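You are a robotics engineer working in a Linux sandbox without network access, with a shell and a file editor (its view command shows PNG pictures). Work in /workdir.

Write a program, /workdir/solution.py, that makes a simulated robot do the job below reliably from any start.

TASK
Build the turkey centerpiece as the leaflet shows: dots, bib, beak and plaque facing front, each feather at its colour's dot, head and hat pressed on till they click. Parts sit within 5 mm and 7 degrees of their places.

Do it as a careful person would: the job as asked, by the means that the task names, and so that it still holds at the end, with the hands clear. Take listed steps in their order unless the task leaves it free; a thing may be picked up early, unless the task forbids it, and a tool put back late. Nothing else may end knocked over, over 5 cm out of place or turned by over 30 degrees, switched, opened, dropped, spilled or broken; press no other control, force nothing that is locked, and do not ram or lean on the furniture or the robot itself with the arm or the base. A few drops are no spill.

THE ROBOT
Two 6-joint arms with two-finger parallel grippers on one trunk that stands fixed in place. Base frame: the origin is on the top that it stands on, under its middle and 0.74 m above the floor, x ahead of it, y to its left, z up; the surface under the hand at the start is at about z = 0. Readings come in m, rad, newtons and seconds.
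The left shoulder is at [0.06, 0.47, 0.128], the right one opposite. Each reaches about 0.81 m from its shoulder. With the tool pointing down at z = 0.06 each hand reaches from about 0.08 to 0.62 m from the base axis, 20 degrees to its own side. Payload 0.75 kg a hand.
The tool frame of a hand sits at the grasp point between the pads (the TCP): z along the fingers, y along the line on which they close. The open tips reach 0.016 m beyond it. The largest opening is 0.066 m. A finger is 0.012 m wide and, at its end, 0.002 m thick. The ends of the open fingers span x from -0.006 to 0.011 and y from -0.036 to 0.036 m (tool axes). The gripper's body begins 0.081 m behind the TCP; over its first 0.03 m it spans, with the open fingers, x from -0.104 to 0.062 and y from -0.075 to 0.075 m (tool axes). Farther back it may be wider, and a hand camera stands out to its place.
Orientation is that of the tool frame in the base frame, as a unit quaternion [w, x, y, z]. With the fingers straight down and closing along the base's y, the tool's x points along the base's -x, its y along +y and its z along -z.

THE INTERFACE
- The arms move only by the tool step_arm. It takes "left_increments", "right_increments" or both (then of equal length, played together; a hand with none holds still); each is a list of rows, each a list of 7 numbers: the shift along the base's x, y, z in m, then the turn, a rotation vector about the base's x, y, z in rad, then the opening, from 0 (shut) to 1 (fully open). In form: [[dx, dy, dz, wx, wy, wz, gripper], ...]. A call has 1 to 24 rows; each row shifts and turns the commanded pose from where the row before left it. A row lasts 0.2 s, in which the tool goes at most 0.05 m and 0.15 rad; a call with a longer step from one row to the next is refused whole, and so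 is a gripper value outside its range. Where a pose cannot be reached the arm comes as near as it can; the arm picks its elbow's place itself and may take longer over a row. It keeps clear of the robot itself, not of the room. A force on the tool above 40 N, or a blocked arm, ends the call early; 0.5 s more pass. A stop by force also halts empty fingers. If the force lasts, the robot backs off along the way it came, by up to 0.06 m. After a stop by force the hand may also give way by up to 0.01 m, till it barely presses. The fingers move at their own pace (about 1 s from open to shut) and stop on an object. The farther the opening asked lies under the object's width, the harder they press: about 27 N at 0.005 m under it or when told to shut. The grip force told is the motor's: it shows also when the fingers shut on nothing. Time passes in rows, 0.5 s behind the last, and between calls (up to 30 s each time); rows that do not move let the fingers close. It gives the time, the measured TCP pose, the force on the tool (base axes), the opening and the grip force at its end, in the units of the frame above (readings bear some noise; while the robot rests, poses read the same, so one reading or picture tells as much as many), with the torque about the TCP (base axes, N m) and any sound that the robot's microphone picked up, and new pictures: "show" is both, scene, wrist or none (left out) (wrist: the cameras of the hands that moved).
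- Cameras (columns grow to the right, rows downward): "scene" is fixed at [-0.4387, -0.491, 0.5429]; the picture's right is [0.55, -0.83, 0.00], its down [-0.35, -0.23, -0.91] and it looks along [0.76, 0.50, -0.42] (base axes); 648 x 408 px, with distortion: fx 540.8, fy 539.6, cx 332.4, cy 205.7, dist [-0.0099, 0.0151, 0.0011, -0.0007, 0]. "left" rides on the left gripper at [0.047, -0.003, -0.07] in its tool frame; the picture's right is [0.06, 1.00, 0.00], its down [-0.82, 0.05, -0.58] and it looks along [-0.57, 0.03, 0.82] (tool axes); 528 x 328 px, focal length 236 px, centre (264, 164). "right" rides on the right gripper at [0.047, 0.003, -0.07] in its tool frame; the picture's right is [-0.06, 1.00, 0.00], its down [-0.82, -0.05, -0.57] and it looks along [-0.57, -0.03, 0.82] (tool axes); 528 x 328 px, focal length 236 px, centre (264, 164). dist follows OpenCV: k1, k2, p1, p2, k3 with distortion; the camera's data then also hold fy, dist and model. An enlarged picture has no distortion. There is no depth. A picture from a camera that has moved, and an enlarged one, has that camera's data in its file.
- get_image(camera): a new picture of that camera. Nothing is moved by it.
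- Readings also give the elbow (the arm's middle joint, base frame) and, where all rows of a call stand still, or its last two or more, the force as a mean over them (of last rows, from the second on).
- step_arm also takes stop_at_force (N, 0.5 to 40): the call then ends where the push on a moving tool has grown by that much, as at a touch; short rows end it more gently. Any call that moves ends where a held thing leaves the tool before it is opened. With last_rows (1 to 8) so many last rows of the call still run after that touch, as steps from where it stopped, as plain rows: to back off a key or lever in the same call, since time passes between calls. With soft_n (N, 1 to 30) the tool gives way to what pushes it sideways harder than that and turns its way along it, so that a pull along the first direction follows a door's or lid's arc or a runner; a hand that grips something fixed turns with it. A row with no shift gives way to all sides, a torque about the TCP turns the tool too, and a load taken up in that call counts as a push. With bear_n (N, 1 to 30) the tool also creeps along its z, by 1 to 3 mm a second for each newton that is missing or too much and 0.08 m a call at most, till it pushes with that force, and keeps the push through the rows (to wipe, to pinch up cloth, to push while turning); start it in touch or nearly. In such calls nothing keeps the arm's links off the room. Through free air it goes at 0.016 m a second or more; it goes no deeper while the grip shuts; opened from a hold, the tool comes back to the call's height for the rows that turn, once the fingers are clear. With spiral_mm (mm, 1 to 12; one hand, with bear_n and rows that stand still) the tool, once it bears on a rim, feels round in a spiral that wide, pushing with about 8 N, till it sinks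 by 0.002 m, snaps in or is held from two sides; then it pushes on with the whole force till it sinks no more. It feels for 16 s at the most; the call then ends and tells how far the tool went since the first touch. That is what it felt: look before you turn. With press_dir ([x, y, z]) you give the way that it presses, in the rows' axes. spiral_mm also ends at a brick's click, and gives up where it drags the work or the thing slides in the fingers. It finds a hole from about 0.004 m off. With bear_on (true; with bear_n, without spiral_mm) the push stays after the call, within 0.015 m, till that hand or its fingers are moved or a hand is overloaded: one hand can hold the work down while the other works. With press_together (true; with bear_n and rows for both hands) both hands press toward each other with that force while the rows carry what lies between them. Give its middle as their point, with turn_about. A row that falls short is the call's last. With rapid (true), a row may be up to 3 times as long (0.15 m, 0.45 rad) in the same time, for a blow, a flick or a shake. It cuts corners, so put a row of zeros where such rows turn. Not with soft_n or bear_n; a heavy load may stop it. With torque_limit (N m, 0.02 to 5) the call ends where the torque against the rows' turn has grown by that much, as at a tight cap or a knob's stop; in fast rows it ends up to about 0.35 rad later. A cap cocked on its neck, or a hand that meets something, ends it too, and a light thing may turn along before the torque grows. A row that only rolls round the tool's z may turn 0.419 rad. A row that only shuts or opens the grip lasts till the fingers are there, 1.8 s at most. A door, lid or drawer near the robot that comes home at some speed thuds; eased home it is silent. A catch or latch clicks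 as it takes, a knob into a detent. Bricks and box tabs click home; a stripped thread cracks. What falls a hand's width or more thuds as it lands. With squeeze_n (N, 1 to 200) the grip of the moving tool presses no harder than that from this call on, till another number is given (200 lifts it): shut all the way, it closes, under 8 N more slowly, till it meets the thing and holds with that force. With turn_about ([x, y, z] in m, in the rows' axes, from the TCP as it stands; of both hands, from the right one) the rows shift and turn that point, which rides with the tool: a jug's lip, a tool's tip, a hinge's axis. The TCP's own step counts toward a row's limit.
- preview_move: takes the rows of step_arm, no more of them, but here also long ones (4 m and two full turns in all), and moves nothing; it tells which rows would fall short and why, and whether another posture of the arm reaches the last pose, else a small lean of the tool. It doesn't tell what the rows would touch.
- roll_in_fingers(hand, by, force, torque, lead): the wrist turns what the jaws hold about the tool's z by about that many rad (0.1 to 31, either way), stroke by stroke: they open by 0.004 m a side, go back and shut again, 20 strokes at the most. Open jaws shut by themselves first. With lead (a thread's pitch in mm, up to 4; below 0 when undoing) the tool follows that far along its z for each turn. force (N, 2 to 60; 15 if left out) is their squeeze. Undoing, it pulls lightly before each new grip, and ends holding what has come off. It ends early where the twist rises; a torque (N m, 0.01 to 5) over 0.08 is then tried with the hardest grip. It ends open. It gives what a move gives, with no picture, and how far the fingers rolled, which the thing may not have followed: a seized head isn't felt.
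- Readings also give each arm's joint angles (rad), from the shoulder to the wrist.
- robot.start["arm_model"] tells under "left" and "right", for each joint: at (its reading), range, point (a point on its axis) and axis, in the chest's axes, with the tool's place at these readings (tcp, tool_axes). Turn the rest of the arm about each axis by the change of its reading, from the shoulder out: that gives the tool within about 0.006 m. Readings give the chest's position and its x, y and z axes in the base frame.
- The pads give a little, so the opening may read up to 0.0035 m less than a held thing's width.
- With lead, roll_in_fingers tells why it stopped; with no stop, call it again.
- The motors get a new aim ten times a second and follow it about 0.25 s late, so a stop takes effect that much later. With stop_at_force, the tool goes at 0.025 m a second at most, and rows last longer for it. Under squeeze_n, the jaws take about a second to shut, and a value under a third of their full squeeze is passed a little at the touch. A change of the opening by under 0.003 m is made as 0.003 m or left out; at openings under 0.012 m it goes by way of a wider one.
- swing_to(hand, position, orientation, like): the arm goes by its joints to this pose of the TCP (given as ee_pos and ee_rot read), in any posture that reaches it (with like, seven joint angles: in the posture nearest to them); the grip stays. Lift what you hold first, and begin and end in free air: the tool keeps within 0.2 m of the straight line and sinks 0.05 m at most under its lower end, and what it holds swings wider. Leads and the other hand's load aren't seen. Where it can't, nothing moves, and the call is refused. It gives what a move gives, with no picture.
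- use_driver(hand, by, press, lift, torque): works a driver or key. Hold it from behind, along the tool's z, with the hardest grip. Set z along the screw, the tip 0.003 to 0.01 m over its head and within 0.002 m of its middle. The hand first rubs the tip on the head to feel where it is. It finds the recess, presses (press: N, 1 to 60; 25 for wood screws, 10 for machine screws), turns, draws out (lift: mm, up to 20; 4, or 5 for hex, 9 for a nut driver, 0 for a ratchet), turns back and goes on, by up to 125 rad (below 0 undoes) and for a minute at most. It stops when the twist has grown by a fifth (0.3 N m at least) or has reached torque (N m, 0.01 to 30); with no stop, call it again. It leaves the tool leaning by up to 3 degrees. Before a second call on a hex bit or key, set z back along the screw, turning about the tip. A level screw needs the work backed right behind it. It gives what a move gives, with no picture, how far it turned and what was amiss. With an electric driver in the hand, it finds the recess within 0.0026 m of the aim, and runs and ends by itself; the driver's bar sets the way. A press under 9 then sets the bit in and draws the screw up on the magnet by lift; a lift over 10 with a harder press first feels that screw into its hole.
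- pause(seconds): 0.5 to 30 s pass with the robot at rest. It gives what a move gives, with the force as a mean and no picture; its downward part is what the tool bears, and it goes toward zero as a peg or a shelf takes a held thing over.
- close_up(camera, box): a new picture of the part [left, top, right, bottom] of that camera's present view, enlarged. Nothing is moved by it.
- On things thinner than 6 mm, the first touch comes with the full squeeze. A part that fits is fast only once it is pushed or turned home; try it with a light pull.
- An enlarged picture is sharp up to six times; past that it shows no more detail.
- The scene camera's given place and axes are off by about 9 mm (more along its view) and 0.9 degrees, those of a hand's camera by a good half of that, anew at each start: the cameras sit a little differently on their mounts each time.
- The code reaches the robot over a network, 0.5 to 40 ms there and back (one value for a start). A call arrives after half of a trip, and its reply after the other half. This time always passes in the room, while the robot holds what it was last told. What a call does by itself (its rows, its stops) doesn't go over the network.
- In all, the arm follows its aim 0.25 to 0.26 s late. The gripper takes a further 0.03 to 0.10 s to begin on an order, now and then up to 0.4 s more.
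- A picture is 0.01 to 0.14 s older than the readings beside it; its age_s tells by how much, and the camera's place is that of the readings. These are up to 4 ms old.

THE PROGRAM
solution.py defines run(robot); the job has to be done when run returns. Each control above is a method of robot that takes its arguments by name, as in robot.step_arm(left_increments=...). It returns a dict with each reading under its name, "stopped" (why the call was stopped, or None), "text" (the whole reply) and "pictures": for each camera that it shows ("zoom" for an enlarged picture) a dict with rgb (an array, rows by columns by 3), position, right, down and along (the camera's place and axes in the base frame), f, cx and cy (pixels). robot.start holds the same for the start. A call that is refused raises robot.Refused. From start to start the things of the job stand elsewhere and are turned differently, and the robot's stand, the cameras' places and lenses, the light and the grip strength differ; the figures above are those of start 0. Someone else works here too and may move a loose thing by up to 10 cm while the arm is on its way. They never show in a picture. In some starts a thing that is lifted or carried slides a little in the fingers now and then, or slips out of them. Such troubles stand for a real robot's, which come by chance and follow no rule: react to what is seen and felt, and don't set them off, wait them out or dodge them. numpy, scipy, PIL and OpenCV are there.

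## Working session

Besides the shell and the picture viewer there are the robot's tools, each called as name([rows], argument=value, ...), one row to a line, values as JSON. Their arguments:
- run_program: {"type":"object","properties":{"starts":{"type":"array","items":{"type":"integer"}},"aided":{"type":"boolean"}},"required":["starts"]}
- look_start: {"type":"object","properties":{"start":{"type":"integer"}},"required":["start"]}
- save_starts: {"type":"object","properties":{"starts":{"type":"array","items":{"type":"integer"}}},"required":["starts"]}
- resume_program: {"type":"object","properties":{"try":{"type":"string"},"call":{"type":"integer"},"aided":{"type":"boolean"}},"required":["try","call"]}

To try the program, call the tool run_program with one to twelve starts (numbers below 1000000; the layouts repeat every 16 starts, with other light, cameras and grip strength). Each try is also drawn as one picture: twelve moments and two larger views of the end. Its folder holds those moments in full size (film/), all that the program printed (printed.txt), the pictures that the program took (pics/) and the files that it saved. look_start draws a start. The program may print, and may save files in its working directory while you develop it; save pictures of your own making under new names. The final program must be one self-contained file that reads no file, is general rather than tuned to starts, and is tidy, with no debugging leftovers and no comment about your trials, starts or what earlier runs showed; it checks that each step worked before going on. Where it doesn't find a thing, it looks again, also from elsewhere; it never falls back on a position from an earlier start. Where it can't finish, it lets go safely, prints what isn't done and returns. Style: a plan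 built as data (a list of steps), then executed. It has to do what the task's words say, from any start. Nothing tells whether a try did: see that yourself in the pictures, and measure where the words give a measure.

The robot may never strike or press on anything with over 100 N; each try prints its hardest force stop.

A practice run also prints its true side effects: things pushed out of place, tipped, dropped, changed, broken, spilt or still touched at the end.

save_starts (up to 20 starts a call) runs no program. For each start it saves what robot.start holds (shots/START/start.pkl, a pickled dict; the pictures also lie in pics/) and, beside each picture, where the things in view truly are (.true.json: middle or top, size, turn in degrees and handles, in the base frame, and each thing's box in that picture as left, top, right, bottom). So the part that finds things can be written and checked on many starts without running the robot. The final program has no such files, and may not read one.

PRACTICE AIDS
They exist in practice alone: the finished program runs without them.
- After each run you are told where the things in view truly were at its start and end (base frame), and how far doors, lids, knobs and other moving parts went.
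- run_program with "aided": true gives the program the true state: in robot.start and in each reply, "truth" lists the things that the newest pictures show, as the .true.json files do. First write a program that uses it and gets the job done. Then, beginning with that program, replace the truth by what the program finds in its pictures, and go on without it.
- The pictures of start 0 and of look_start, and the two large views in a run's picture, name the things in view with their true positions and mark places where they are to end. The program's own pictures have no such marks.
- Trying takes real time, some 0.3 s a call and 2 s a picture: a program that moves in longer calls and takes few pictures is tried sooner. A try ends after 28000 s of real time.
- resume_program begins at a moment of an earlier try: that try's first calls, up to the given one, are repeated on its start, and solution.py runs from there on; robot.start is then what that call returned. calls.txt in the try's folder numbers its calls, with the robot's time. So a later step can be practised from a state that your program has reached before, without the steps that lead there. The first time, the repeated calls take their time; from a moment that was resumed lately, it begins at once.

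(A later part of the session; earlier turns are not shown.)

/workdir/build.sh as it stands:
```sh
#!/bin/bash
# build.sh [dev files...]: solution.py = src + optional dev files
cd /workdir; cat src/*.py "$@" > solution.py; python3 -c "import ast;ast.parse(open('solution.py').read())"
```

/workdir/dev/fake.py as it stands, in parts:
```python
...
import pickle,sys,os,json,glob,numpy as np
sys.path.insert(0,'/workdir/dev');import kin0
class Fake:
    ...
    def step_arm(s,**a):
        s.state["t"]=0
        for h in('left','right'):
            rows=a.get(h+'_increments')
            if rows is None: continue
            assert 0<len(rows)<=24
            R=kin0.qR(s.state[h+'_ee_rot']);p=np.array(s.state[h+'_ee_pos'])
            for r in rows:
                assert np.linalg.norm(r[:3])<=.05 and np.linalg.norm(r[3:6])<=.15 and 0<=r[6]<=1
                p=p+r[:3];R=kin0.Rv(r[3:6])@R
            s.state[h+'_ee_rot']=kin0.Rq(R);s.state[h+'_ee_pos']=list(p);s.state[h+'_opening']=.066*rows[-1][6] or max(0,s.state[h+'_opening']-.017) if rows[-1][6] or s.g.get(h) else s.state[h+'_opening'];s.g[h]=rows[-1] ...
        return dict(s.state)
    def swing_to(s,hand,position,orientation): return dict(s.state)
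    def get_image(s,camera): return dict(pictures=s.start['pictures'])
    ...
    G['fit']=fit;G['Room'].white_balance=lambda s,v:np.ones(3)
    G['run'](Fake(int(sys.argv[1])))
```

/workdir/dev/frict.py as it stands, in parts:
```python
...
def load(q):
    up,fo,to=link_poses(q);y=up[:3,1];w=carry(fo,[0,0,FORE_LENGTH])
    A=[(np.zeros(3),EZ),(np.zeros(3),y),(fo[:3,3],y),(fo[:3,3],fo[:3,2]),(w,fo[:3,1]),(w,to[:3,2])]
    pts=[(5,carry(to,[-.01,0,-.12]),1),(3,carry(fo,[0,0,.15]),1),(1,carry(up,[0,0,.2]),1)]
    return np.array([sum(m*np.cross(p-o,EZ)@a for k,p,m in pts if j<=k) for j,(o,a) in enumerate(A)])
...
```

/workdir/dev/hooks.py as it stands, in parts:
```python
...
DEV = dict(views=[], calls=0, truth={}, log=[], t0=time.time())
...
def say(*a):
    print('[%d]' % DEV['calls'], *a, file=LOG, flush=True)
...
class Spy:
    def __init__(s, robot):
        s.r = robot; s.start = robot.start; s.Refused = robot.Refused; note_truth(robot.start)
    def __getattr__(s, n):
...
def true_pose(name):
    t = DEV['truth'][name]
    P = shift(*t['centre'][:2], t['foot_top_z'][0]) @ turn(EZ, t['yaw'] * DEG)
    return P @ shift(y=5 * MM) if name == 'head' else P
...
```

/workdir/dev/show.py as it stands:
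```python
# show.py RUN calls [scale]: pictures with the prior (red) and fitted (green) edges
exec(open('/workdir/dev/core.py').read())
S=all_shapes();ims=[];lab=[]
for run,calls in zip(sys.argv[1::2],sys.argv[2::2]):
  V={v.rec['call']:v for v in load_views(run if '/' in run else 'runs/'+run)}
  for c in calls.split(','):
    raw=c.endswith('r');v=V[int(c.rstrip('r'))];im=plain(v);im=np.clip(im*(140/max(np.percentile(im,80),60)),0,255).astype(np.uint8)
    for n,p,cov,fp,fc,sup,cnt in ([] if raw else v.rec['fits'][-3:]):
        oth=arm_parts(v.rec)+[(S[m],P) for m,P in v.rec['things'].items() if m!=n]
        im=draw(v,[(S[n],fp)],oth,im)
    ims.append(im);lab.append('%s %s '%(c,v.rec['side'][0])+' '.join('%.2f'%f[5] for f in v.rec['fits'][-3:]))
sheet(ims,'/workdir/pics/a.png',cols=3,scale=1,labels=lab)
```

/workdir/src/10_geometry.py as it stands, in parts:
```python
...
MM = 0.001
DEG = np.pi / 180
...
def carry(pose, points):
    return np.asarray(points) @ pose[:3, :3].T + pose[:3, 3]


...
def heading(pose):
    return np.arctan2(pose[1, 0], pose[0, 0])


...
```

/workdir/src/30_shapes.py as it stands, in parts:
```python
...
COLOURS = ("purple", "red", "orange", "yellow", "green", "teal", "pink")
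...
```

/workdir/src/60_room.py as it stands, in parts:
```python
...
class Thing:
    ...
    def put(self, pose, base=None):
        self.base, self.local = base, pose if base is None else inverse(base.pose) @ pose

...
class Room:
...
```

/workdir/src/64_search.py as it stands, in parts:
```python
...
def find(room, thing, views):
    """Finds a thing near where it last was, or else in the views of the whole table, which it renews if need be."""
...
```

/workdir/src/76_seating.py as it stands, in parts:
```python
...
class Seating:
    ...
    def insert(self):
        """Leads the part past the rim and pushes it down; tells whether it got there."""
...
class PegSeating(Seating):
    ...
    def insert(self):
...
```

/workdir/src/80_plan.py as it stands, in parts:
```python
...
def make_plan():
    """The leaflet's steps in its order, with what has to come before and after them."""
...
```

```bash
cd /workdir && python3 - <<'E'
import sys;sys.path.insert(0,'/workdir/dev');from sub import sub
sub('dev/fake.py',"    G['run'](Fake","""    def find(room,t,views): t.put(G['true_pose'](t.name) if t.name in G['DEV']['truth'] else G['shift'](.1,-.3))
    G['find']=find;G['find_feathers']=lambda room,fs:[f.put(G['true_pose'](f.name),room.things['holder']) for f in fs]
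    G['face_front']=lambda v,s,p,o,c:(p,False)
    G['run'](Fake""","        return dict(s.state)\n    def swing","        return dict(s.state,heard='snap' if np.random.rand()<.05 else None)\n    def swing")
E
time python3 dev/fake.py 0; grep -v "cmp\|recheck\|plinth sup" /tmp/fake/dev.txt | cut -c1-120 | tail -70
```

```text
Setback at 'press the hat home': the hat does not click home.
Setback at 'press the hat home': the hat does not click home.
The turkey is built.
[147] == fit the green feather t 0 cpu 6
[157]  took green feather left lean 0 op 6.1
[172]  insert feather IN [-0.1 -0.  -1.9 -0.  -0.  -0. ] green [339, 324, 66] y-106.0 t0
[177]  examine green feather True [ 0. -0.  0. -0. -0.  0.] green [339, 324, 66] y-106.0 t0
[177] == fit the orange feather t 0 cpu 7
[186]  took orange feather left lean 0 op 6.1
[203]  insert feather IN [-0.2  0.  -1.9  0.   0.   0. ] orange [391, 503, 66] y-106.0 t0
[208]  examine orange feather True [ 0.  0.  0. -0.  0. -0.] orange [391, 503, 66] y-106.0 t0
[208] == fit the red feather t 0 cpu 8
[217]  took red feather left lean 10 op 6.1
[233]  insert feather IN [-0.3  0.  -2.   0.   0.   0. ] red [356, 384, 66] y-106.0 t0
[238]  examine red feather True [-0.  0. -0.  0.  0.  0.] red [356, 384, 66] y-106.0 t0
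[238] == fit the purple feather t 0 cpu 9
[248]  took purple feather left lean 30 op 6.1
[264]  insert feather IN [-0.2  0.1 -2.1  0.  -0.  -0. ] purple [451, 388, 66] y-106.0 t0
[269]  examine purple feather True [ 0. -0. -0.  0.  0.  0.] purple [451, 388, 66] y-106.0 t0
[269] == fit the teal feather t 0 cpu 10
[279]  took teal feather left lean 10 op 6.1
[294]  insert feather IN [ 0.   0.1 -2.1  0.   0.   0. ] teal [469, 448, 66] y-106.0 t0
[299]  examine teal feather True [0. 0. 0. 0. 0. 0.] teal [469, 448, 66] y-106.0 t0
[299] == fit the pink feather t 0 cpu 10
[308]  took pink feather left lean 20 op 6.1
[324]  insert feather IN [-0.1  0.  -2.1  0.   0.   0. ] pink [373, 443, 66] y-106.0 t0
[329]  examine pink feather True [ 0. -0.  0.  0.  0.  0.] pink [373, 443, 66] y-106.0 t0
[329] == fit the body t 0 cpu 11
[342]  took body right lean 30 op 18.2
[360]  insert body IN [-1.1 -1.4 -1.4  0.  -0.1  0. ] body [488, -25, 45] y-89.0 t0
[365]  examine body True [-0. -0.  0.  0.  0.  0.] body [488, -25, 45] y-89.0 t0
[365] == set the head on t 0 cpu 12
[376]  took head right lean 20 op 37.0
[395]    seen height -2.0
[397]  insert head IN [-2.7 -2.4 -7.9 -1.   1.3  0.1] head [321, -241, 21] y-143.0 t0
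[402]  examine head True [ 0.  -0.  -7.9  0.   0.   0. ] head [321, -241, 21] y-143.0 t0
[402] == press the head home t 0 cpu 13
[413]  took head left lean 0 op 4.0
[417]  bear True left [ -0.9   1.4 -11. ]
[426]  examine head True [ 0. -0.  0.  0.  0.  0.] head [321, -241, 21] y-143.0 t0
[426] == set the hat on t 0 cpu 13
[434]  took hat right lean 20 op 24.3
[452]    seen height -2.0
[454]  insert hat IN [-2.2  1.6 -7.9  0.8  1.4 -0. ] hat [455, -403, 14] y169.0 t0
[459]  examine hat True [-0.   0.  -7.9  0.   0.  -0. ] hat [455, -403, 14] y169.0 t0
[459] == press the hat home t 0 cpu 16
[476]  bear False left [ -3.4   6.3 -44.7]
[481]  examine hat True [-0.   0.  -7.9  0.   0.  -0. ] hat [455, -403, 14] y169.0 t0
[481] !! SETBACK in press_hat : the hat does not click home
[500]  bear False left [ -3.3   5.9 -44.4]
[506]  examine hat True [-0.   0.  -7.9  0.   0.  -0. ] hat [455, -403, 14] y169.0 t0
[506] !! SETBACK in press_hat : the hat does not click home
[526]  bear True left [ -3.3   6.2 -44.4]
[531]  examine hat True [-0.   0.  -7.9  0.   0.  -0. ] hat [455, -403, 14] y169.0 t0
[531] == fit the plaque t 0 cpu 18
[540]  took plaque right lean 10 op 11.0
[557]  insert plaque IN [-0.7 -1.8 -0.8 -0.  -0.1  0. ] plaque [203, -305, 18] y108.0 t0
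[562]  examine plaque True [0. 0. 0. 0. 0. 0.] plaque [203, -305, 18] y108.0 t0
[562] == look the turkey over t 0 cpu 19
[569]  examine fan True [-0. -0. -0.  0.  0.  0.] fan [428, -274, 41] y-85.0 t0
[570]  examine yellow feather True [ 0. -0. -0.  0.  0.  0.] yellow [434, 329, 66] y-106.0 t0
[571]  examine green feather True [ 0. -0.  0. -0. -0.  0.] green [339, 324, 66] y-106.0 t0
[572]  examine orange feather True [ 0.  0.  0. -0.  0. -0.] orange [391, 503, 66] y-106.0 t0
[573]  examine red feather True [-0.  0. -0.  0.  0.  0.] red [356, 384, 66] y-106.0 t0
[574]  examine purple feather True [ 0. -0. -0.  0.  0.  0.] purple [451, 388, 66] y-106.0 t0
[575]  examine teal feather True [0. 0. 0. 0. 0. 0.] teal [469, 448, 66] y-106.0 t0
[576]  examine pink feather True [-0.  0.  0.  0.  0.  0.] pink [373, 443, 66] y-106.0 t0
[577]  examine body True [-0. -0. -0.  0.  0.  0.] body [488, -25, 45] y-89.0 t0
[578]  examine head True [ 0. -0.  0.  0.  0.  0.] head [321, -241, 21] y-143.0 t0
[579]  examine hat True [-0.  0.  0.  0.  0. -0.] hat [455, -403, 14] y169.0 t0
[580]  examine plaque True [ 0.  0. -0.  0.  0.  0.] plaque [203, -305, 18] y108.0 t0
[580] == take the hands away t 0 cpu 19
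[582] cpu 19 s, wall 18 s
real	0m18.680s
user	0m18.037s
sys	0m0.840s
```

```bash
cd /workdir && cat >> dev/full.py <<'E'
_dump=dump
def dump():
    try:
        P={'plinth':true_pose('plinth')};T=Room(type('R',(),dict(start=DEV['start']))).things;out=[];bad=0
        for s in make_plan()[2].arguments[0]:
            P[s.part]=G=P[s.base]@s.pose;t=DEV['truth'][s.part];d=(np.array(t['centre'])-carry(G,T[s.part].shape.centre))@G[:3,:3]/MM
            lean=abs(COLOURS.index(s.part.split()[0])-3)*20 if 'feather' in s.part else 0
            y=0 if s.part=='hat' else (t['yaw']-heading(G)/DEG+180/s.turns)%(360/s.turns)-180/s.turns
            ok=np.linalg.norm(d)<5 and abs(y)<7 and abs(t['tilt']-lean)<7;bad+=not ok
            out.append('%s%s %.1f/%.0f/%d'%('' if ok else '**',s.part[:3],np.linalg.norm(d),y,t['tilt']-lean))
        say('VERDICT','BAD' if bad else 'OK',*out);print('BAD' if bad else 'OK',*out)
    except KeyError as e: say('no truth',e)
    _dump()
E
sed -i 's/s.r = robot; s.start = robot.start;/s.r = robot; s.start = DEV["start"] = robot.start;/' dev/hooks.py; ./build.sh dev/hooks.py dev/full.py; python3 dev/fake.py 3 | tail -3
```

```text
The turkey is built.
BAD **fan 224.8/94/0 **yel 398.7/59/0 **gre 399.8/59/-20 **ora 559.3/59/-20 **red 440.9/59/-40 **pur 427.3/59/-60 **tea 546.8/59/-40 **pin 531.7/59/-60 **bod 263.2/-160/0 **hea 357.3/52/0 **hat 383.1/0/0 **pla 247.3/62/0
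```

run_program(starts=[0,1,2,3,4,5], aided=true)

```text
start 0: the program ran to its end; ended at 1979 s after 928 calls; force stops 0; side effects: none; picture: runs/021_start0/film.png
truly, at the start (base frame, m): turkey plinth middle [0.206, 0.073, 0.016], turned 35.0 degrees; tail fan middle [0.428, -0.274, 0.041], turned -85.0 degrees; purple feather middle [0.451, 0.388, 0.066], turned -106.0 degrees; red feather middle [0.356, 0.384, 0.066], turned -106.0 degrees; orange feather middle [0.391, 0.503, 0.066], turned -106.0 degrees; yellow feather middle [0.434, 0.329, 0.066], turned -106.0 degrees; green feather middle [0.339, 0.324, 0.066], turned -106.0 degrees; teal feather middle [0.469, 0.448, 0.066], turned -106.0 degrees; pink feather middle [0.373, 0.443, 0.066], turned -106.0 degrees; turkey body middle [0.488, -0.025, 0.045], turned -89.0 degrees; thanks plaque middle [0.203, -0.305, 0.018], turned 108.0 degrees; turkey head middle [0.321, -0.241, 0.021], turned -143.0 degrees; pilgrim hat middle [0.455, -0.403, 0.014], turned 169.0 degrees; feather holder middle [0.408, 0.401, 0.013], turned -106.0 degrees; turkey leaflet middle [0.682, 0.276, 0.133], turned -99.0 degrees
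truly, at the end (base frame, m): turkey plinth middle [0.308, 0.05, 0.016], turned 32.0 degrees; tail fan middle [0.279, 0.097, 0.062], turned 32.0 degrees; purple feather middle [0.202, 0.049, 0.087], turned 32.0 degrees; red feather middle [0.221, 0.061, 0.115], turned -148.0 degrees; orange feather middle [0.247, 0.077, 0.133], turned -148.0 degrees; yellow feather middle [0.281, 0.098, 0.14], turned 32.0 degrees; green feather middle [0.311, 0.117, 0.133], turned 32.0 degrees; teal feather middle [0.337, 0.133, 0.115], turned 32.0 degrees; pink feather middle [0.356, 0.145, 0.087], turned 32.0 degrees; turkey body middle [0.748, -0.215, 0.026], turned -174.0 degrees; thanks plaque middle [0.203, -0.305, 0.018], turned 108.0 degrees; turkey head middle [0.32, -0.234, 0.021], turned -153.0 degrees; feather holder middle [0.407, 0.401, 0.013], turned -106.0 degrees
Setback at 'fit the teal feather': the teal feather does not go into its place.
Setback at 'set the head on': the head does not go into its place.
Setback at 'set the head on': the head does not go into its place.
Setback at 'set the head on': the head does not go into its place.
Setback at 'set the head on': the head does not go into its place.
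Setback at 'set the head on': the head does not go into its place.
Not done: set the head on; press the head home; set the hat on; press the hat home; fit the plaque; look the turkey over; take the hands away
BAD fan 0.8/0/0 yel 2.8/0/3 gre 3.1/0/3 ora 2.5/0/3 red 2.2/0/3 pur 2.2/0/3 tea 2.9/0/3 pin 2.7/0/3 **bod 513.2/154/77 **hea 297.5/175/0 **hat 494.5/0/0 **pla 334.1/76/0

start 1: the program ran to its end; ended at 1024 s after 480 calls; force stops 0; side effects: tk yellow is still touched; tk green is still touched; picture: runs/021_start1/film.png
truly, at the start (base frame, m): turkey plinth middle [0.353, 0.12, 0.016], turned -122.0 degrees; tail fan middle [0.411, -0.227, 0.041], turned -81.0 degrees; purple feather middle [0.322, 0.404, 0.066], turned -83.0 degrees; red feather middle [0.236, 0.362, 0.066], turned -83.0 degrees; orange feather middle [0.217, 0.479, 0.066], turned -83.0 degrees; yellow feather middle [0.329, 0.342, 0.066], turned -83.0 degrees; green feather middle [0.243, 0.301, 0.066], turned -83.0 degrees; teal feather middle [0.315, 0.465, 0.066], turned -83.0 degrees; pink feather middle [0.229, 0.424, 0.066], turned -83.0 degrees; turkey body middle [0.468, -0.095, 0.045], turned -152.0 degrees; thanks plaque middle [0.234, -0.115, 0.018], turned -124.0 degrees; turkey head middle [0.325, -0.114, 0.021], turned -76.0 degrees; pilgrim hat middle [0.308, -0.264, 0.014], turned -33.0 degrees; feather holder middle [0.277, 0.398, 0.013], turned -83.0 degrees; turkey leaflet middle [0.636, 0.509, 0.133], turned -81.0 degrees; yellow tempera bottle middle [0.735, -0.35, 0.071], turned 0.0 degrees
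truly, at the end (base frame, m): turkey plinth middle [0.32, 0.071, 0.016], turned 31.0 degrees; tail fan middle [0.291, 0.119, 0.062], turned 31.0 degrees; purple feather middle [0.328, 0.433, 0.066], turned -82.0 degrees; red feather middle [0.243, 0.389, 0.066], turned -82.0 degrees; orange feather middle [0.221, 0.508, 0.065], turned -82.0 degrees; yellow feather middle [0.315, 0.234, 0.403], turned 48.0 degrees; green feather middle [0.257, 0.329, 0.066], turned -81.0 degrees; pink feather middle [0.235, 0.45, 0.066], turned -82.0 degrees; turkey body middle [0.468, -0.095, 0.045], turned -152.0 degrees; thanks plaque middle [0.234, -0.115, 0.018], turned -124.0 degrees; turkey head middle [0.325, -0.114, 0.021], turned -76.0 degrees; pilgrim hat middle [0.308, -0.264, 0.014], turned -33.0 degrees; feather holder middle [0.284, 0.422, 0.013], turned -82.0 degrees
Setback at 'fit the yellow feather': the yellow feather does not go into its place.
Setback at 'fit the yellow feather': the yellow feather does not go into its place.
Setback at 'fit the yellow feather': the yellow feather does not go into its place.
Setback at 'fit the yellow feather': the yellow feather does not go into its place.
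Setback at 'fit the yellow feather': the yellow feather does not go into its place.
Not done: fit the yellow feather; fit the green feather; fit the orange feather; fit the red feather; fit the purple feather; fit the teal feather; fit the pink feather; fit the body; set the head on; press the head home; set the hat on; press the hat home; fit the plaque; look the turkey over; take the hands away
BAD fan 0.2/0/0 **yel 288.5/17/95 **gre 213.3/68/-11 **ora 414.7/67/-14 **red 308.1/67/-35 **pur 377.7/67/-55 **tea 345.7/67/-35 **pin 315.2/67/-55 **bod 221.2/177/0 **hea 207.7/-107/0 **hat 361.7/0/0 **pla 179.5/-155/0

start 2: the program ran to its end; ended at 766 s after 325 calls; force stops 0; side effects: none; picture: runs/021_start2/film.png
truly, at the start (base frame, m): turkey plinth middle [0.262, -0.075, 0.016], turned 177.0 degrees; tail fan middle [0.376, -0.269, 0.041], turned -85.0 degrees; purple feather middle [0.371, 0.201, 0.066], turned -118.0 degrees; red feather middle [0.277, 0.216, 0.066], turned -118.0 degrees; orange feather middle [0.336, 0.325, 0.066], turned -118.0 degrees; yellow feather middle [0.341, 0.146, 0.066], turned -118.0 degrees; green feather middle [0.247, 0.162, 0.066], turned -118.0 degrees; teal feather middle [0.4, 0.255, 0.066], turned -118.0 degrees; pink feather middle [0.306, 0.271, 0.066], turned -118.0 degrees; turkey body middle [0.524, -0.294, 0.045], turned 156.0 degrees; thanks plaque middle [0.163, -0.338, 0.018], turned -75.0 degrees; turkey head middle [0.265, -0.228, 0.021], turned -22.0 degrees; pilgrim hat middle [0.268, -0.367, 0.014], turned 84.0 degrees; feather holder middle [0.331, 0.222, 0.013], turned -118.0 degrees; turkey leaflet middle [0.621, 0.215, 0.133], turned -88.0 degrees
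truly, at the end (base frame, m): turkey plinth middle [0.334, 0.029, 0.016], turned 26.0 degrees; tail fan middle [0.309, 0.079, 0.062], turned 26.0 degrees; purple feather middle [0.363, 0.222, 0.066], turned -122.0 degrees; red feather middle [0.271, 0.244, 0.066], turned -122.0 degrees; orange feather middle [0.337, 0.349, 0.066], turned -122.0 degrees; yellow feather middle [0.308, 0.079, 0.141], turned 25.0 degrees; green feather middle [0.238, 0.191, 0.066], turned -122.0 degrees; teal feather middle [0.397, 0.274, 0.066], turned -123.0 degrees; pink feather middle [0.304, 0.297, 0.066], turned -122.0 degrees; turkey body middle [0.524, -0.294, 0.045], turned 156.0 degrees; thanks plaque middle [0.163, -0.338, 0.018], turned -75.0 degrees; turkey head middle [0.265, -0.228, 0.021], turned -22.0 degrees; pilgrim hat middle [0.268, -0.367, 0.014], turned 84.0 degrees; yellow tempera bottle middle [0.685, -0.5, 0.071], turned 0.0 degrees; feather holder middle [0.325, 0.246, 0.013], turned -122.0 degrees; brown tempera bottle middle [0.705, -0.59, 0.071], turned 0.0 degrees
Setback at 'fit the yellow feather': the yellow feather is not where it was.
Setback at 'fit the green feather': the green feather is not where it was.
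Setback at 'fit the green feather': the green feather is not in the holder.
Setback at 'fit the green feather': the green feather is not where it was.
Setback at 'fit the green feather': the green feather is not in the holder.
Setback at 'fit the green feather': the green feather is not in the holder.
Not done: fit the green feather; fit the orange feather; fit the red feather; fit the purple feather; fit the teal feather; fit the pink feather; fit the body; set the head on; press the head home; set the hat on; press the hat home; fit the plaque; look the turkey over; take the hands away
BAD fan 0.6/0/0 yel 2.1/-1/2 **gre 156.2/32/-20 **ora 298.8/32/-20 **red 200.9/32/-40 **pur 226.4/32/-60 **tea 175.3/31/-40 **pin 199.3/32/-60 **bod 373.0/130/0 **hea 281.4/-48/0 **hat 423.6/0/0 **pla 370.7/-101/0

start 3: the program ran to its end; ended at 1654 s after 759 calls; force stops 0; side effects: none; picture: runs/021_start3/film.png
truly, at the start (base frame, m): turkey plinth middle [0.385, -0.014, 0.016], turned -147.0 degrees; tail fan middle [0.484, -0.274, 0.041], turned -53.0 degrees; purple feather middle [0.335, 0.385, 0.066], turned -88.0 degrees; red feather middle [0.246, 0.351, 0.066], turned -88.0 degrees; orange feather middle [0.242, 0.475, 0.066], turned -88.0 degrees; yellow feather middle [0.337, 0.323, 0.066], turned -88.0 degrees; green feather middle [0.248, 0.289, 0.066], turned -88.0 degrees; teal feather middle [0.333, 0.447, 0.066], turned -88.0 degrees; pink feather middle [0.244, 0.413, 0.066], turned -88.0 degrees; turkey body middle [0.127, 0.042, 0.045], turned 53.0 degrees; thanks plaque middle [0.224, -0.174, 0.018], turned -85.0 degrees; turkey head middle [0.27, -0.331, 0.021], turned -95.0 degrees; pilgrim hat middle [0.383, -0.369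, 0.014], turned -119.0 degrees; feather holder middle [0.29, 0.384, 0.013], turned -88.0 degrees; turkey leaflet middle [0.537, 0.367, 0.133], turned -90.0 degrees; yellow tempera bottle middle [0.735, -0.4, 0.071], turned 0.0 degrees
truly, at the end (base frame, m): turkey plinth middle [0.309, 0.049, 0.016], turned 25.0 degrees; tail fan middle [0.286, 0.099, 0.062], turned 25.0 degrees; purple feather middle [0.204, 0.059, 0.087], turned 25.0 degrees; red feather middle [0.224, 0.071, 0.115], turned -155.0 degrees; orange feather middle [0.253, 0.082, 0.134], turned 25.0 degrees; yellow feather middle [0.288, 0.1, 0.14], turned 25.0 degrees; green feather middle [0.321, 0.113, 0.134], turned 25.0 degrees; teal feather middle [0.347, 0.129, 0.115], turned 25.0 degrees; pink feather middle [0.368, 0.138, 0.087], turned -155.0 degrees; turkey body middle [0.31, 0.047, 0.066], turned 26.0 degrees; thanks plaque middle [0.335, -0.005, 0.039], turned 25.0 degrees; turkey head middle [0.312, 0.043, 0.126], turned 25.0 degrees; pilgrim hat middle [0.31, 0.047, 0.154], turned 44.0 degrees; turkey leaflet middle [0.537, 0.367, 0.133], turned -90.0 degrees; feather holder middle [0.29, 0.384, 0.013], turned -88.0 degrees
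Setback at 'fit the body': the body does not go into its place.
The turkey is built.
OK fan 1.0/0/0 yel 2.7/0/3 gre 4.3/0/3 ora 3.1/0/3 red 1.9/0/3 pur 3.6/0/3 tea 2.5/0/3 pin 2.6/0/3 bod 0.5/1/0 hea 0.4/0/0 hat 0.3/0/0 pla 0.7/0/0

start 4: the program ran to its end; ended at 1436 s after 652 calls; force stops 0; side effects: none; picture: runs/021_start4/film.png
truly, at the start (base frame, m): turkey plinth middle [0.335, 0.112, 0.016], turned 172.0 degrees; tail fan middle [0.481, -0.148, 0.041], turned -102.0 degrees; purple feather middle [0.39, 0.432, 0.066], turned -54.0 degrees; red feather middle [0.335, 0.354, 0.066], turned -54.0 degrees; orange feather middle [0.262, 0.454, 0.066], turned -54.0 degrees; yellow feather middle [0.426, 0.382, 0.066], turned -54.0 degrees; green feather middle [0.371, 0.304, 0.066], turned -54.0 degrees; teal feather middle [0.353, 0.482, 0.066], turned -54.0 degrees; pink feather middle [0.298, 0.404, 0.066], turned -54.0 degrees; turkey body middle [0.062, -0.241, 0.045], turned 121.0 degrees; thanks plaque middle [0.18, -0.232, 0.018], turned -70.0 degrees; turkey head middle [0.416, -0.259, 0.021], turned -114.0 degrees; pilgrim hat middle [0.385, -0.401, 0.014], turned 175.0 degrees; feather holder middle [0.353, 0.405, 0.013], turned -54.0 degrees; turkey leaflet middle [0.646, 0.317, 0.133], turned -92.0 degrees
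truly, at the end (base frame, m): turkey plinth middle [0.308, 0.05, 0.016], turned 34.0 degrees; tail fan middle [0.277, 0.097, 0.062], turned 34.0 degrees; purple feather middle [0.2, 0.047, 0.087], turned -146.0 degrees; red feather middle [0.22, 0.059, 0.115], turned -146.0 degrees; orange feather middle [0.245, 0.076, 0.133], turned -146.0 degrees; yellow feather middle [0.279, 0.098, 0.14], turned 34.0 degrees; green feather middle [0.308, 0.118, 0.133], turned 34.0 degrees; teal feather middle [0.333, 0.134, 0.115], turned 34.0 degrees; pink feather middle [0.352, 0.147, 0.087], turned 34.0 degrees; turkey body middle [0.309, 0.049, 0.066], turned 34.0 degrees; thanks plaque middle [0.341, 0.001, 0.039], turned 34.0 degrees; turkey head middle [0.311, 0.045, 0.126], turned 34.0 degrees; pilgrim hat middle [0.309, 0.049, 0.154], turned 108.0 degrees; feather holder middle [0.353, 0.406, 0.013], turned -54.0 degrees; turkey leaflet middle [0.646, 0.317, 0.133], turned -92.0 degrees
The turkey is built.
OK fan 0.7/0/0 yel 2.8/0/3 gre 3.0/0/3 ora 2.8/0/3 red 2.2/0/3 pur 3.3/0/3 tea 1.9/0/3 pin 2.3/0/3 bod 1.1/0/0 hea 1.1/0/0 hat 0.7/0/0 pla 0.9/0/0

start 5: the program ran to its end; ended at 1394 s after 637 calls; force stops 0; side effects: none; picture: runs/021_start5/film.png
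truly, at the start (base frame, m): turkey plinth middle [0.275, 0.09, 0.016], turned 163.0 degrees; tail fan middle [0.472, -0.252, 0.041], turned -112.0 degrees; purple feather middle [0.374, 0.336, 0.066], turned -99.0 degrees; red feather middle [0.281, 0.32, 0.066], turned -99.0 degrees; orange feather middle [0.3, 0.442, 0.066], turned -99.0 degrees; yellow feather middle [0.365, 0.275, 0.066], turned -99.0 degrees; green feather middle [0.271, 0.258, 0.066], turned -99.0 degrees; teal feather middle [0.384, 0.397, 0.066], turned -99.0 degrees; pink feather middle [0.291, 0.381, 0.066], turned -99.0 degrees; turkey body middle [0.101, -0.091, 0.045], turned 137.0 degrees; thanks plaque middle [0.279, -0.153, 0.018], turned -86.0 degrees; turkey head middle [0.336, -0.214, 0.021], turned -87.0 degrees; pilgrim hat middle [0.435, -0.417, 0.014], turned 27.0 degrees; feather holder middle [0.33, 0.343, 0.013], turned -99.0 degrees; turkey leaflet middle [0.664, 0.428, 0.133], turned -93.0 degrees
truly, at the end (base frame, m): turkey plinth middle [0.313, 0.05, 0.016], turned 35.0 degrees; tail fan middle [0.28, 0.095, 0.062], turned 35.0 degrees; purple feather middle [0.205, 0.044, 0.087], turned 35.0 degrees; red feather middle [0.225, 0.056, 0.115], turned -145.0 degrees; orange feather middle [0.25, 0.074, 0.133], turned -145.0 degrees; yellow feather middle [0.282, 0.096, 0.14], turned 35.0 degrees; green feather middle [0.311, 0.117, 0.133], turned 35.0 degrees; teal feather middle [0.336, 0.135, 0.115], turned 35.0 degrees; pink feather middle [0.354, 0.148, 0.087], turned 35.0 degrees; turkey body middle [0.314, 0.048, 0.066], turned 35.0 degrees; thanks plaque middle [0.348, 0.001, 0.039], turned 35.0 degrees; turkey head middle [0.317, 0.044, 0.126], turned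 33.0 degrees; pilgrim hat middle [0.314, 0.048, 0.154], turned -116.0 degrees; feather holder middle [0.329, 0.343, 0.013], turned -99.0 degrees; turkey leaflet middle [0.664, 0.428, 0.133], turned -93.0 degrees
Setback at 'turn the plinth to where both hands reach it': the plinth is not where it was.
The turkey is built.
OK fan 1.2/0/0 yel 1.2/0/3 gre 1.8/0/3 ora 2.8/0/3 red 2.9/0/3 pur 3.5/0/3 tea 1.8/0/3 pin 1.8/0/3 bod 0.6/0/0 hea 0.4/-2/0 hat 0.4/0/0 pla 0.6/0/0
```

```bash
cd /workdir; awk '/== fit the teal/,0' runs/021_start0/dev.txt | cut -c1-130 | head -150
```

```text
[433] == fit the teal feather t 922 cpu 35
[439]    recheck sup 0.87 [-2.8  0.7  3.1  0.1  0.8  0.6]
[441]    recheck sup 0.89 [ 0.4 -0.6 -0.6 -0.5  0.1  0.1]
[445]  took teal feather left lean 10 op 6.8
[452]    cmp r sup 0.00 FAILED
[456]    cmp r sup 0.00 FAILED
[457]    cmp l sup 0.79 0.75 [-0.4 -0.9 -0.4 -0.1 -0.9  0.2]
[460]    cmp r sup 0.00 FAILED
[463]    cmp r sup 0.00 FAILED
[464]    cmp l sup 0.76 0.75 [-0.   0.1  0.2 -0.2 -0.2  0.1]
[467]    cmp r sup 0.00 FAILED
[470]    cmp r sup 0.00 FAILED
[471]    cmp l sup 0.76 0.74 [-0.2 -0.2 -0.2  0.2  0.1 -0.1]
[474]    cmp r sup 0.00 FAILED
[478]    cmp r sup 0.00 FAILED
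[479]    cmp l sup 0.76 0.76 [ 0.3  0.2  0.1 -0.3 -0.1  0.2]
[482]    cmp r sup 0.00 FAILED
[485]    cmp r sup 0.00 FAILED
[486]    cmp l sup 0.78 0.75 [-0.7  0.  -0.2  0.2  0.1 -0.1]
[486] !! SETBACK in mount : the teal feather does not go into its place
[492]    cmp r sup 0.63 0.95 [ 0.7 -0.4 -2.7  0.8  0.4 -0.2]
[495]    cmp r sup 0.49 0.89 [-0.1  0.1  0.3  0.8 -0.1  0.2]
[496]    cmp l sup 0.56 0.76 [ 0.1 -0.   0.  -0.3  0.1  0. ]
[500]  insert feather IN [-1.3 -0.6  1.3 -0.4 -0.2 -0.3] teal [335, 133, 116] y31.0 t41
[504]    plinth sup 0.92 [-0.4 -0.2 -0.1]
[505]    cmp r sup 0.53 0.98 [-0.6 -1.4  2.2  0.7  2.2  3.7]
[505]  examine teal feather True [-0.6 -1.4  2.2  0.7  2.2  3.7] teal [336, 134, 115] y32.0 t43
[505] == fit the pink feather t 1054 cpu 38
[510]    recheck sup 0.93 [ 1.6  3.8  2.2  0.7 -0.5  2. ]
[512]    recheck sup 0.88 [-0.3 -0.1 -1.5  0.   0.1 -0.3]
[514]  took pink feather left lean 20 op 6.8
[521]    cmp r sup 0.58 0.88 [ 2.6 -2.7 -1.9 -0.1 -0.2 -0.4]
[524]    cmp r sup 0.49 0.94 [ 1.8  1.4  0.5  1.  -0.9  0.1]
[525]    cmp l sup 0.51 0.73 [-0.1 -0.1  0.1 -0.1 -0.1  0. ]
[529]  insert feather IN [ 0.3 -2.   1.8 -0.8 -0.2  0.1] pink [355, 145, 88] y33.0 t61
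[533]    plinth sup 0.86 [ 0.4 -0.   0. ]
[534]    cmp r sup 0.45 0.93 [-0.6 -0.9  1.5  0.8  1.8  2. ]
[534]  examine pink feather True [-0.6 -0.9  1.5  0.8  1.8  2. ] pink [356, 145, 87] y32.0 t63
[534] == fit the body t 1119 cpu 39
[542]    recheck sup 0.85 [-2.7 -0.8 -0.3 -0.   0.1  0.1]
[544]    recheck sup 0.84 [-0.3 -1.3  0.1 -0.1 -0.  -0.2]
[549]  took body right lean 30 op 17.7
[558]    cmp l sup 0.87 0.84 [-1.7  1.8 -1.4  0.1 -0.6  0.1]
[561]    cmp l sup 0.94 0.85 [ 2.6 -0.2  2.2 -0.3  0.4  0. ]
[562]    cmp r sup 0.94 0.81 [-0.1 -0.  -0.1 -0.1  0.2 -0.1]
[567]  insert body IN [ 0.3 -0.2  1.3  0.2 -0.3 -0.1] body [310, 48, 66] y31.0 t0
[571]    plinth sup 0.93 [0.1 1.3 0.2]
[572]    cmp l sup 0.91 0.86 [ 2.8 -1.4 -0.2 -0.1 -0.2 -0.7]
[572]  examine body True [ 2.8 -1.4 -0.2 -0.1 -0.2 -0.7] body [310, 48, 66] y31.0 t0
[572] == set the head on t 1208 cpu 40
[579]    recheck sup 0.86 [-0.6  0.3  0.7  0.2 -0.1  0.3]
[581]    recheck sup 0.85 [ 0.3 -0.  -0.  -0.1 -0.  -0.1]
[585]  took head right lean 20 op 35.7
[592]    cmp l sup 0.89 0.87 [ 2.2  1.6  1.  -0.3 -0.6 -2. ]
[596]    cmp l sup 0.89 0.91 [-0.5 -0.2 -0.4  0.   0.  -0. ]
[597]    cmp r sup 0.00 FAILED
[606]    cmp l sup 0.83 0.94 [-2.1 -0.2  1.  -0.2 -0.2 -0.2]
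[606]    seen height 7.0
[608]    cmp l sup 0.80 0.91 [-2.8  0.7 -1.1  0.7 -0.6 -0.6]
[608]    seen height 8.7
[608]  insert head OUT [-2.6  1.3  8.7  1.  -1.5 -1.2] head [314, 45, 134] y34.0 t1
[611]    plinth sup 0.84 [ 1.1 -1.7 -0.1]
[613]    cmp l sup 0.39 0.94 [-0.1 -1.5  0.5 -0.5 -0.4 -0.3]
[616]    cmp l sup 0.61 0.28 FAILED
[617]    cmp r sup 0.67 0.79 [ 0.2 -0.2 -0.3  0.1  0.5  2.5]
[627]    cmp l sup 0.83 0.84 [ 1.7 -0.2 -0.3 -0.6 -1.5  0.1]
[627]    seen height 7.1
[629]    cmp l sup 0.85 0.82 [ 1.   1.1 -3.5 -0.2 -0.5 -0.1]
[629]    seen height 8.4
[629]  insert head OUT [ 2.4  1.3  8.4 -0.7 -1.9 -0. ] head [316, 46, 138] y33.0 t1
[632]    plinth sup 0.80 [-2.2  0.1 -0.1]
[634]    cmp l sup 0.35 FAILED
[637]    cmp l sup 0.34 FAILED
[638]    cmp r sup 0.90 0.76 [-1.3 -0.4  1.3  0.7  2.4  0.4]
[640]    cmp l sup 0.35 0.91 [-1.   3.5 -0.3 -1.7 -2.1  2.5]
[644]    cmp l sup 0.36 0.79 [ 3.4 -1.3 -3.   1.9  1.9  1.6]
[645]    cmp r sup 0.00 FAILED
[655]    cmp l sup 0.61 0.79 [-0.6  1.3 -2.   0.3  0.2  0.2]
[655]    seen height 7.8
[657]    cmp l sup 0.38 0.79 [ 1.7 -0.8  2.4 -0.1  0.6  0.4]
[657]    seen height 12.4
[657]  insert head OUT [ 1.2  1.3 12.4  0.3  0.5  0.6] head [312, 42, 143] y28.0 t1
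[660]    plinth sup 0.73 [ 0.2 -0.8  0. ]
[662]    cmp l sup 0.32 FAILED
[666]    cmp l sup 0.45 0.91 [-0.4  0.1  1.9 -0.2  0.1  0.1]
[667]    cmp r sup 0.00 FAILED
[667] !! SETBACK in mount : the head does not go into its place
[678]  set down [ 0.32 -0.25]
[684]    recheck sup 0.87 [ 0.7  3.  -0.  -0.  -0.  -4.2]
[686]    recheck sup 0.81 [-1.2 -0.4  0.2 -0.1  0.3 -0.2]
[692]  took head right lean 30 op 36.7
[699]    cmp l sup 0.13 FAILED
[702]    cmp l sup 0.20 FAILED
[703]    cmp r sup 0.00 FAILED
[705]    cmp l sup 0.23 FAILED
[708]    cmp l sup 0.14 FAILED
[709]    cmp r sup 0.00 FAILED
[711]    cmp l sup 0.14 FAILED
[714]    cmp l sup 0.23 FAILED
[715]    cmp r sup 0.00 FAILED
[716]    cmp l sup 0.20 FAILED
[719]    cmp l sup 0.13 FAILED
[720]    cmp r sup 0.00 FAILED
[722]    cmp l sup 0.14 FAILED
[725]    cmp l sup 0.22 FAILED
[726]    cmp r sup 0.00 FAILED
[726] !! SETBACK in mount : the head does not go into its place
[737]  set down [ 0.32 -0.25]
[743]    recheck sup 0.94 [-0.1  1.5  0.3 -0.1 -0.  -6.1]
[745]    recheck sup 0.90 [-0.2  0.  -0.1 -0.1  0.1 -0.1]
[749]  took head right lean 20 op 36.7
[756]    cmp l sup 0.12 FAILED
[760]    cmp l sup 0.20 FAILED
[761]    cmp r sup 0.29 FAILED
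[763]    cmp l sup 0.17 FAILED
[767]    cmp l sup 0.13 FAILED
[768]    cmp r sup 0.25 FAILED
[770]    cmp l sup 0.12 FAILED
[774]    cmp l sup 0.19 FAILED
[775]    cmp r sup 0.27 FAILED
[776]    cmp l sup 0.20 FAILED
[779]    cmp l sup 0.12 FAILED
[780]    cmp r sup 0.24 FAILED
[782]    cmp l sup 0.13 FAILED
[786]    cmp l sup 0.20 FAILED
[787]    cmp r sup 0.26 FAILED
[787] !! SETBACK in mount : the head does not go into its place
[798]  set down [ 0.32 -0.24]
[802]    recheck sup 0.94 [-0.7  0.2 -0.1  0.1 -0.   0.2]
[804]    recheck sup 0.90 [ 0.3 -0.  -0.  -0.   0.  -0.1]
[808]  took head right lean 20 op 36.7
[815]    cmp l sup 0.13 FAILED
[819]    cmp l sup 0.32 FAILED
[820]    cmp r sup 0.21 FAILED
[822]    cmp l sup 0.32 FAILED
[826]    cmp l sup 0.11 FAILED
[827]    cmp r sup 0.22 FAILED
[829]    cmp l sup 0.11 FAILED
[834]    cmp l sup 0.29 FAILED
[835]    cmp r sup 0.23 FAILED
[837]    cmp l sup 0.34 FAILED
[842]    cmp l sup 0.12 FAILED
[843]    cmp r sup 0.25 FAILED
[845]    cmp l sup 0.12 FAILED
[850]    cmp l sup 0.34 FAILED
[851]    cmp r sup 0.23 FAILED
[851] !! SETBACK in mount : the head does not go into its place
[861]  set down [ 0.32 -0.24]
[866]    recheck sup 0.92 [-0.7  0.2  0.4  0.  -0.1  0.2]
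[868]    recheck sup 0.88 [ 0.6 -0.  -0.4  0.  -0.1 -0. ]
```

```bash
cd /workdir && cat > dev/tt.py <<'E'
# tt.py RUN a b names : truth of things through calls a..b
import pickle,sys
log=pickle.load(open('runs/%s/log.pkl'%sys.argv[1],'rb'))[0];names=sys.argv[4].split(',');last=None
for i,(n,a,r) in enumerate(log,1):
    if int(sys.argv[2])<=i<=int(sys.argv[3]):
        s=' | '.join('%s %s y%s t%s'%(k,[round(1000*x) for x in t['centre']],t['yaw'],t['tilt']) for k in names for t in r.get('truth') or [] if k in t['name'])
        if s!=last or r.get('heard') or r.get('stopped'): print(i,n[:5],*[k[0] for k in a if 'incr' in k],s,r.get('heard') or '',r.get('stopped') or '')
        last=s
E
python3 dev/tt.py 021_start0 592 685 head,body; python3 dev/show.py 021_start0 596,606,608,613,616,627,634,452,456
```

```text
592 close head [312, 45, 142] y32.0 t0 | body [310, 48, 66] y31.0 t0  
594 step_ l head [312, 45, 143] y32.0 t0 | body [310, 48, 66] y31.0 t0  
595 step_ l head [312, 45, 144] y32.0 t1 | body [310, 48, 66] y31.0 t0  
598 step_ r head [311, 46, 141] y34.0 t0 | body [310, 48, 66] y31.0 t0  
599 step_ r head [312, 44, 136] y34.0 t0 | body [310, 48, 66] y31.0 t0  
600 step_ r head [312, 44, 134] y34.0 t0 | body [310, 48, 66] y31.0 t0  
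601 step_ r head [312, 44, 137] y34.0 t1 | body [309, 48, 66] y32.0 t0  
602 step_ r head [312, 43, 136] y34.0 t0 | body [309, 48, 66] y32.0 t0  
603 step_ r head [312, 44, 136] y34.0 t0 | body [309, 48, 66] y32.0 t0  
604 step_ r head [314, 45, 132] y34.0 t1 | body [310, 49, 67] y32.0 t2  
605 step_ r head [313, 45, 131] y34.0 t1 | body [310, 49, 67] y32.0 t1  
607 step_ r head [314, 45, 134] y34.0 t1 | body [310, 49, 70] y32.0 t2  
609 step_ r head [314, 45, 141] y34.0 t1 | body [310, 48, 77] y32.0 t2  
610 step_ r head [318, 46, 143] y34.0 t1 | body [313, 49, 78] y33.0 t3  
614 step_ l head [318, 45, 143] y34.0 t1 | body [313, 48, 78] y33.0 t3  
617 close head [318, 45, 143] y35.0 t1 | body [313, 48, 78] y33.0 t3  
618 step_ r head [319, 46, 135] y33.0 t1 | body [313, 49, 70] y31.0 t5  
619 step_ r head [319, 46, 135] y32.0 t1 | body [313, 49, 70] y31.0 t5  
620 step_ r head [319, 46, 133] y32.0 t1 | body [313, 49, 68] y31.0 t5  
621 step_ r head [316, 44, 135] y33.0 t1 | body [311, 48, 70] y32.0 t3  
622 step_ r head [317, 45, 136] y33.0 t1 | body [312, 49, 70] y32.0 t3  
623 step_ r head [317, 45, 133] y32.0 t1 | body [312, 48, 68] y32.0 t3  
624 step_ r head [316, 46, 133] y32.0 t1 | body [311, 49, 67] y32.0 t3  
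625 step_ r head [317, 46, 133] y32.0 t1 | body [312, 49, 68] y32.0 t4  
626 step_ r head [316, 46, 133] y33.0 t1 | body [312, 49, 67] y32.0 t3  
628 step_ r head [316, 46, 138] y33.0 t1 | body [311, 48, 72] y32.0 t3  
630 step_ r head [318, 47, 151] y33.0 t1 | body [313, 50, 86] y32.0 t2  
631 step_ r head [315, 45, 148] y33.0 t3 | body [310, 48, 83] y32.0 t2  
635 step_ l head [315, 44, 148] y33.0 t3 | body [310, 48, 83] y32.0 t2  
636 step_ l head [315, 44, 149] y33.0 t3 | body [311, 48, 83] y32.0 t2  
641 step_ l head [316, 44, 149] y33.0 t3 | body [311, 47, 83] y32.0 t2  
642 step_ l head [316, 44, 149] y33.0 t3 | body [311, 47, 84] y32.0 t1  
646 step_ r head [314, 40, 144] y28.0 t0 | body [313, 44, 79] y27.0 t1  
647 step_ r head [312, 42, 143] y28.0 t1 | body [312, 46, 77] y27.0 t3  
648 step_ r head [312, 42, 142] y28.0 t1 | body [312, 46, 78] y27.0 t3  
649 step_ r head [313, 42, 142] y28.0 t0 | body [312, 45, 78] y27.0 t3  
650 step_ r head [312, 40, 143] y28.0 t0 | body [312, 44, 78] y27.0 t3  
651 step_ r head [311, 39, 143] y28.0 t1 | body [311, 44, 78] y27.0 t3  
652 step_ r head [313, 42, 142] y28.0 t0 | body [312, 45, 78] y27.0 t3  
653 step_ r head [312, 44, 141] y28.0 t1 | body [312, 47, 78] y27.0 t4  
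654 step_ r head [312, 43, 141] y28.0 t1 | body [312, 46, 77] y27.0 t4  
656 step_ r head [312, 42, 143] y28.0 t1 | body [311, 44, 79] y27.0 t3  
658 step_ r head [312, 40, 149] y28.0 t0 | body [312, 43, 85] y27.0 t4  
659 step_ r head [314, 40, 144] y27.0 t0 | body [314, 42, 80] y27.0 t4  
663 step_ l head [313, 40, 144] y28.0 t0 | body [313, 42, 81] y27.0 t4  
669 swing head [313, 39, 141] y28.0 t1 | body [313, 41, 77] y27.0 t4  
670 step_ r head [359, -178, 372] y172.0 t58 | body [456, -209, 57] y-79.0 t132 thud 
671 step_ r head [320, -238, 64] y-148.0 t1 | body [748, -215, 26] y-174.0 t77  
672 step_ r head [320, -236, 33] y-147.0 t1 | body [748, -215, 26] y-174.0 t77  
673 step_ r head [321, -235, 32] y-147.0 t0 | body [748, -215, 26] y-174.0 t77  
674 step_ r head [321, -235, 33] y-147.0 t1 | body [748, -215, 26] y-174.0 t77  
675 step_ r head [322, -237, 22] y-147.0 t1 | body [748, -215, 26] y-174.0 t77  
676 step_ r head [322, -237, 21] y-147.0 t0 | body [748, -215, 26] y-174.0 t77  
```

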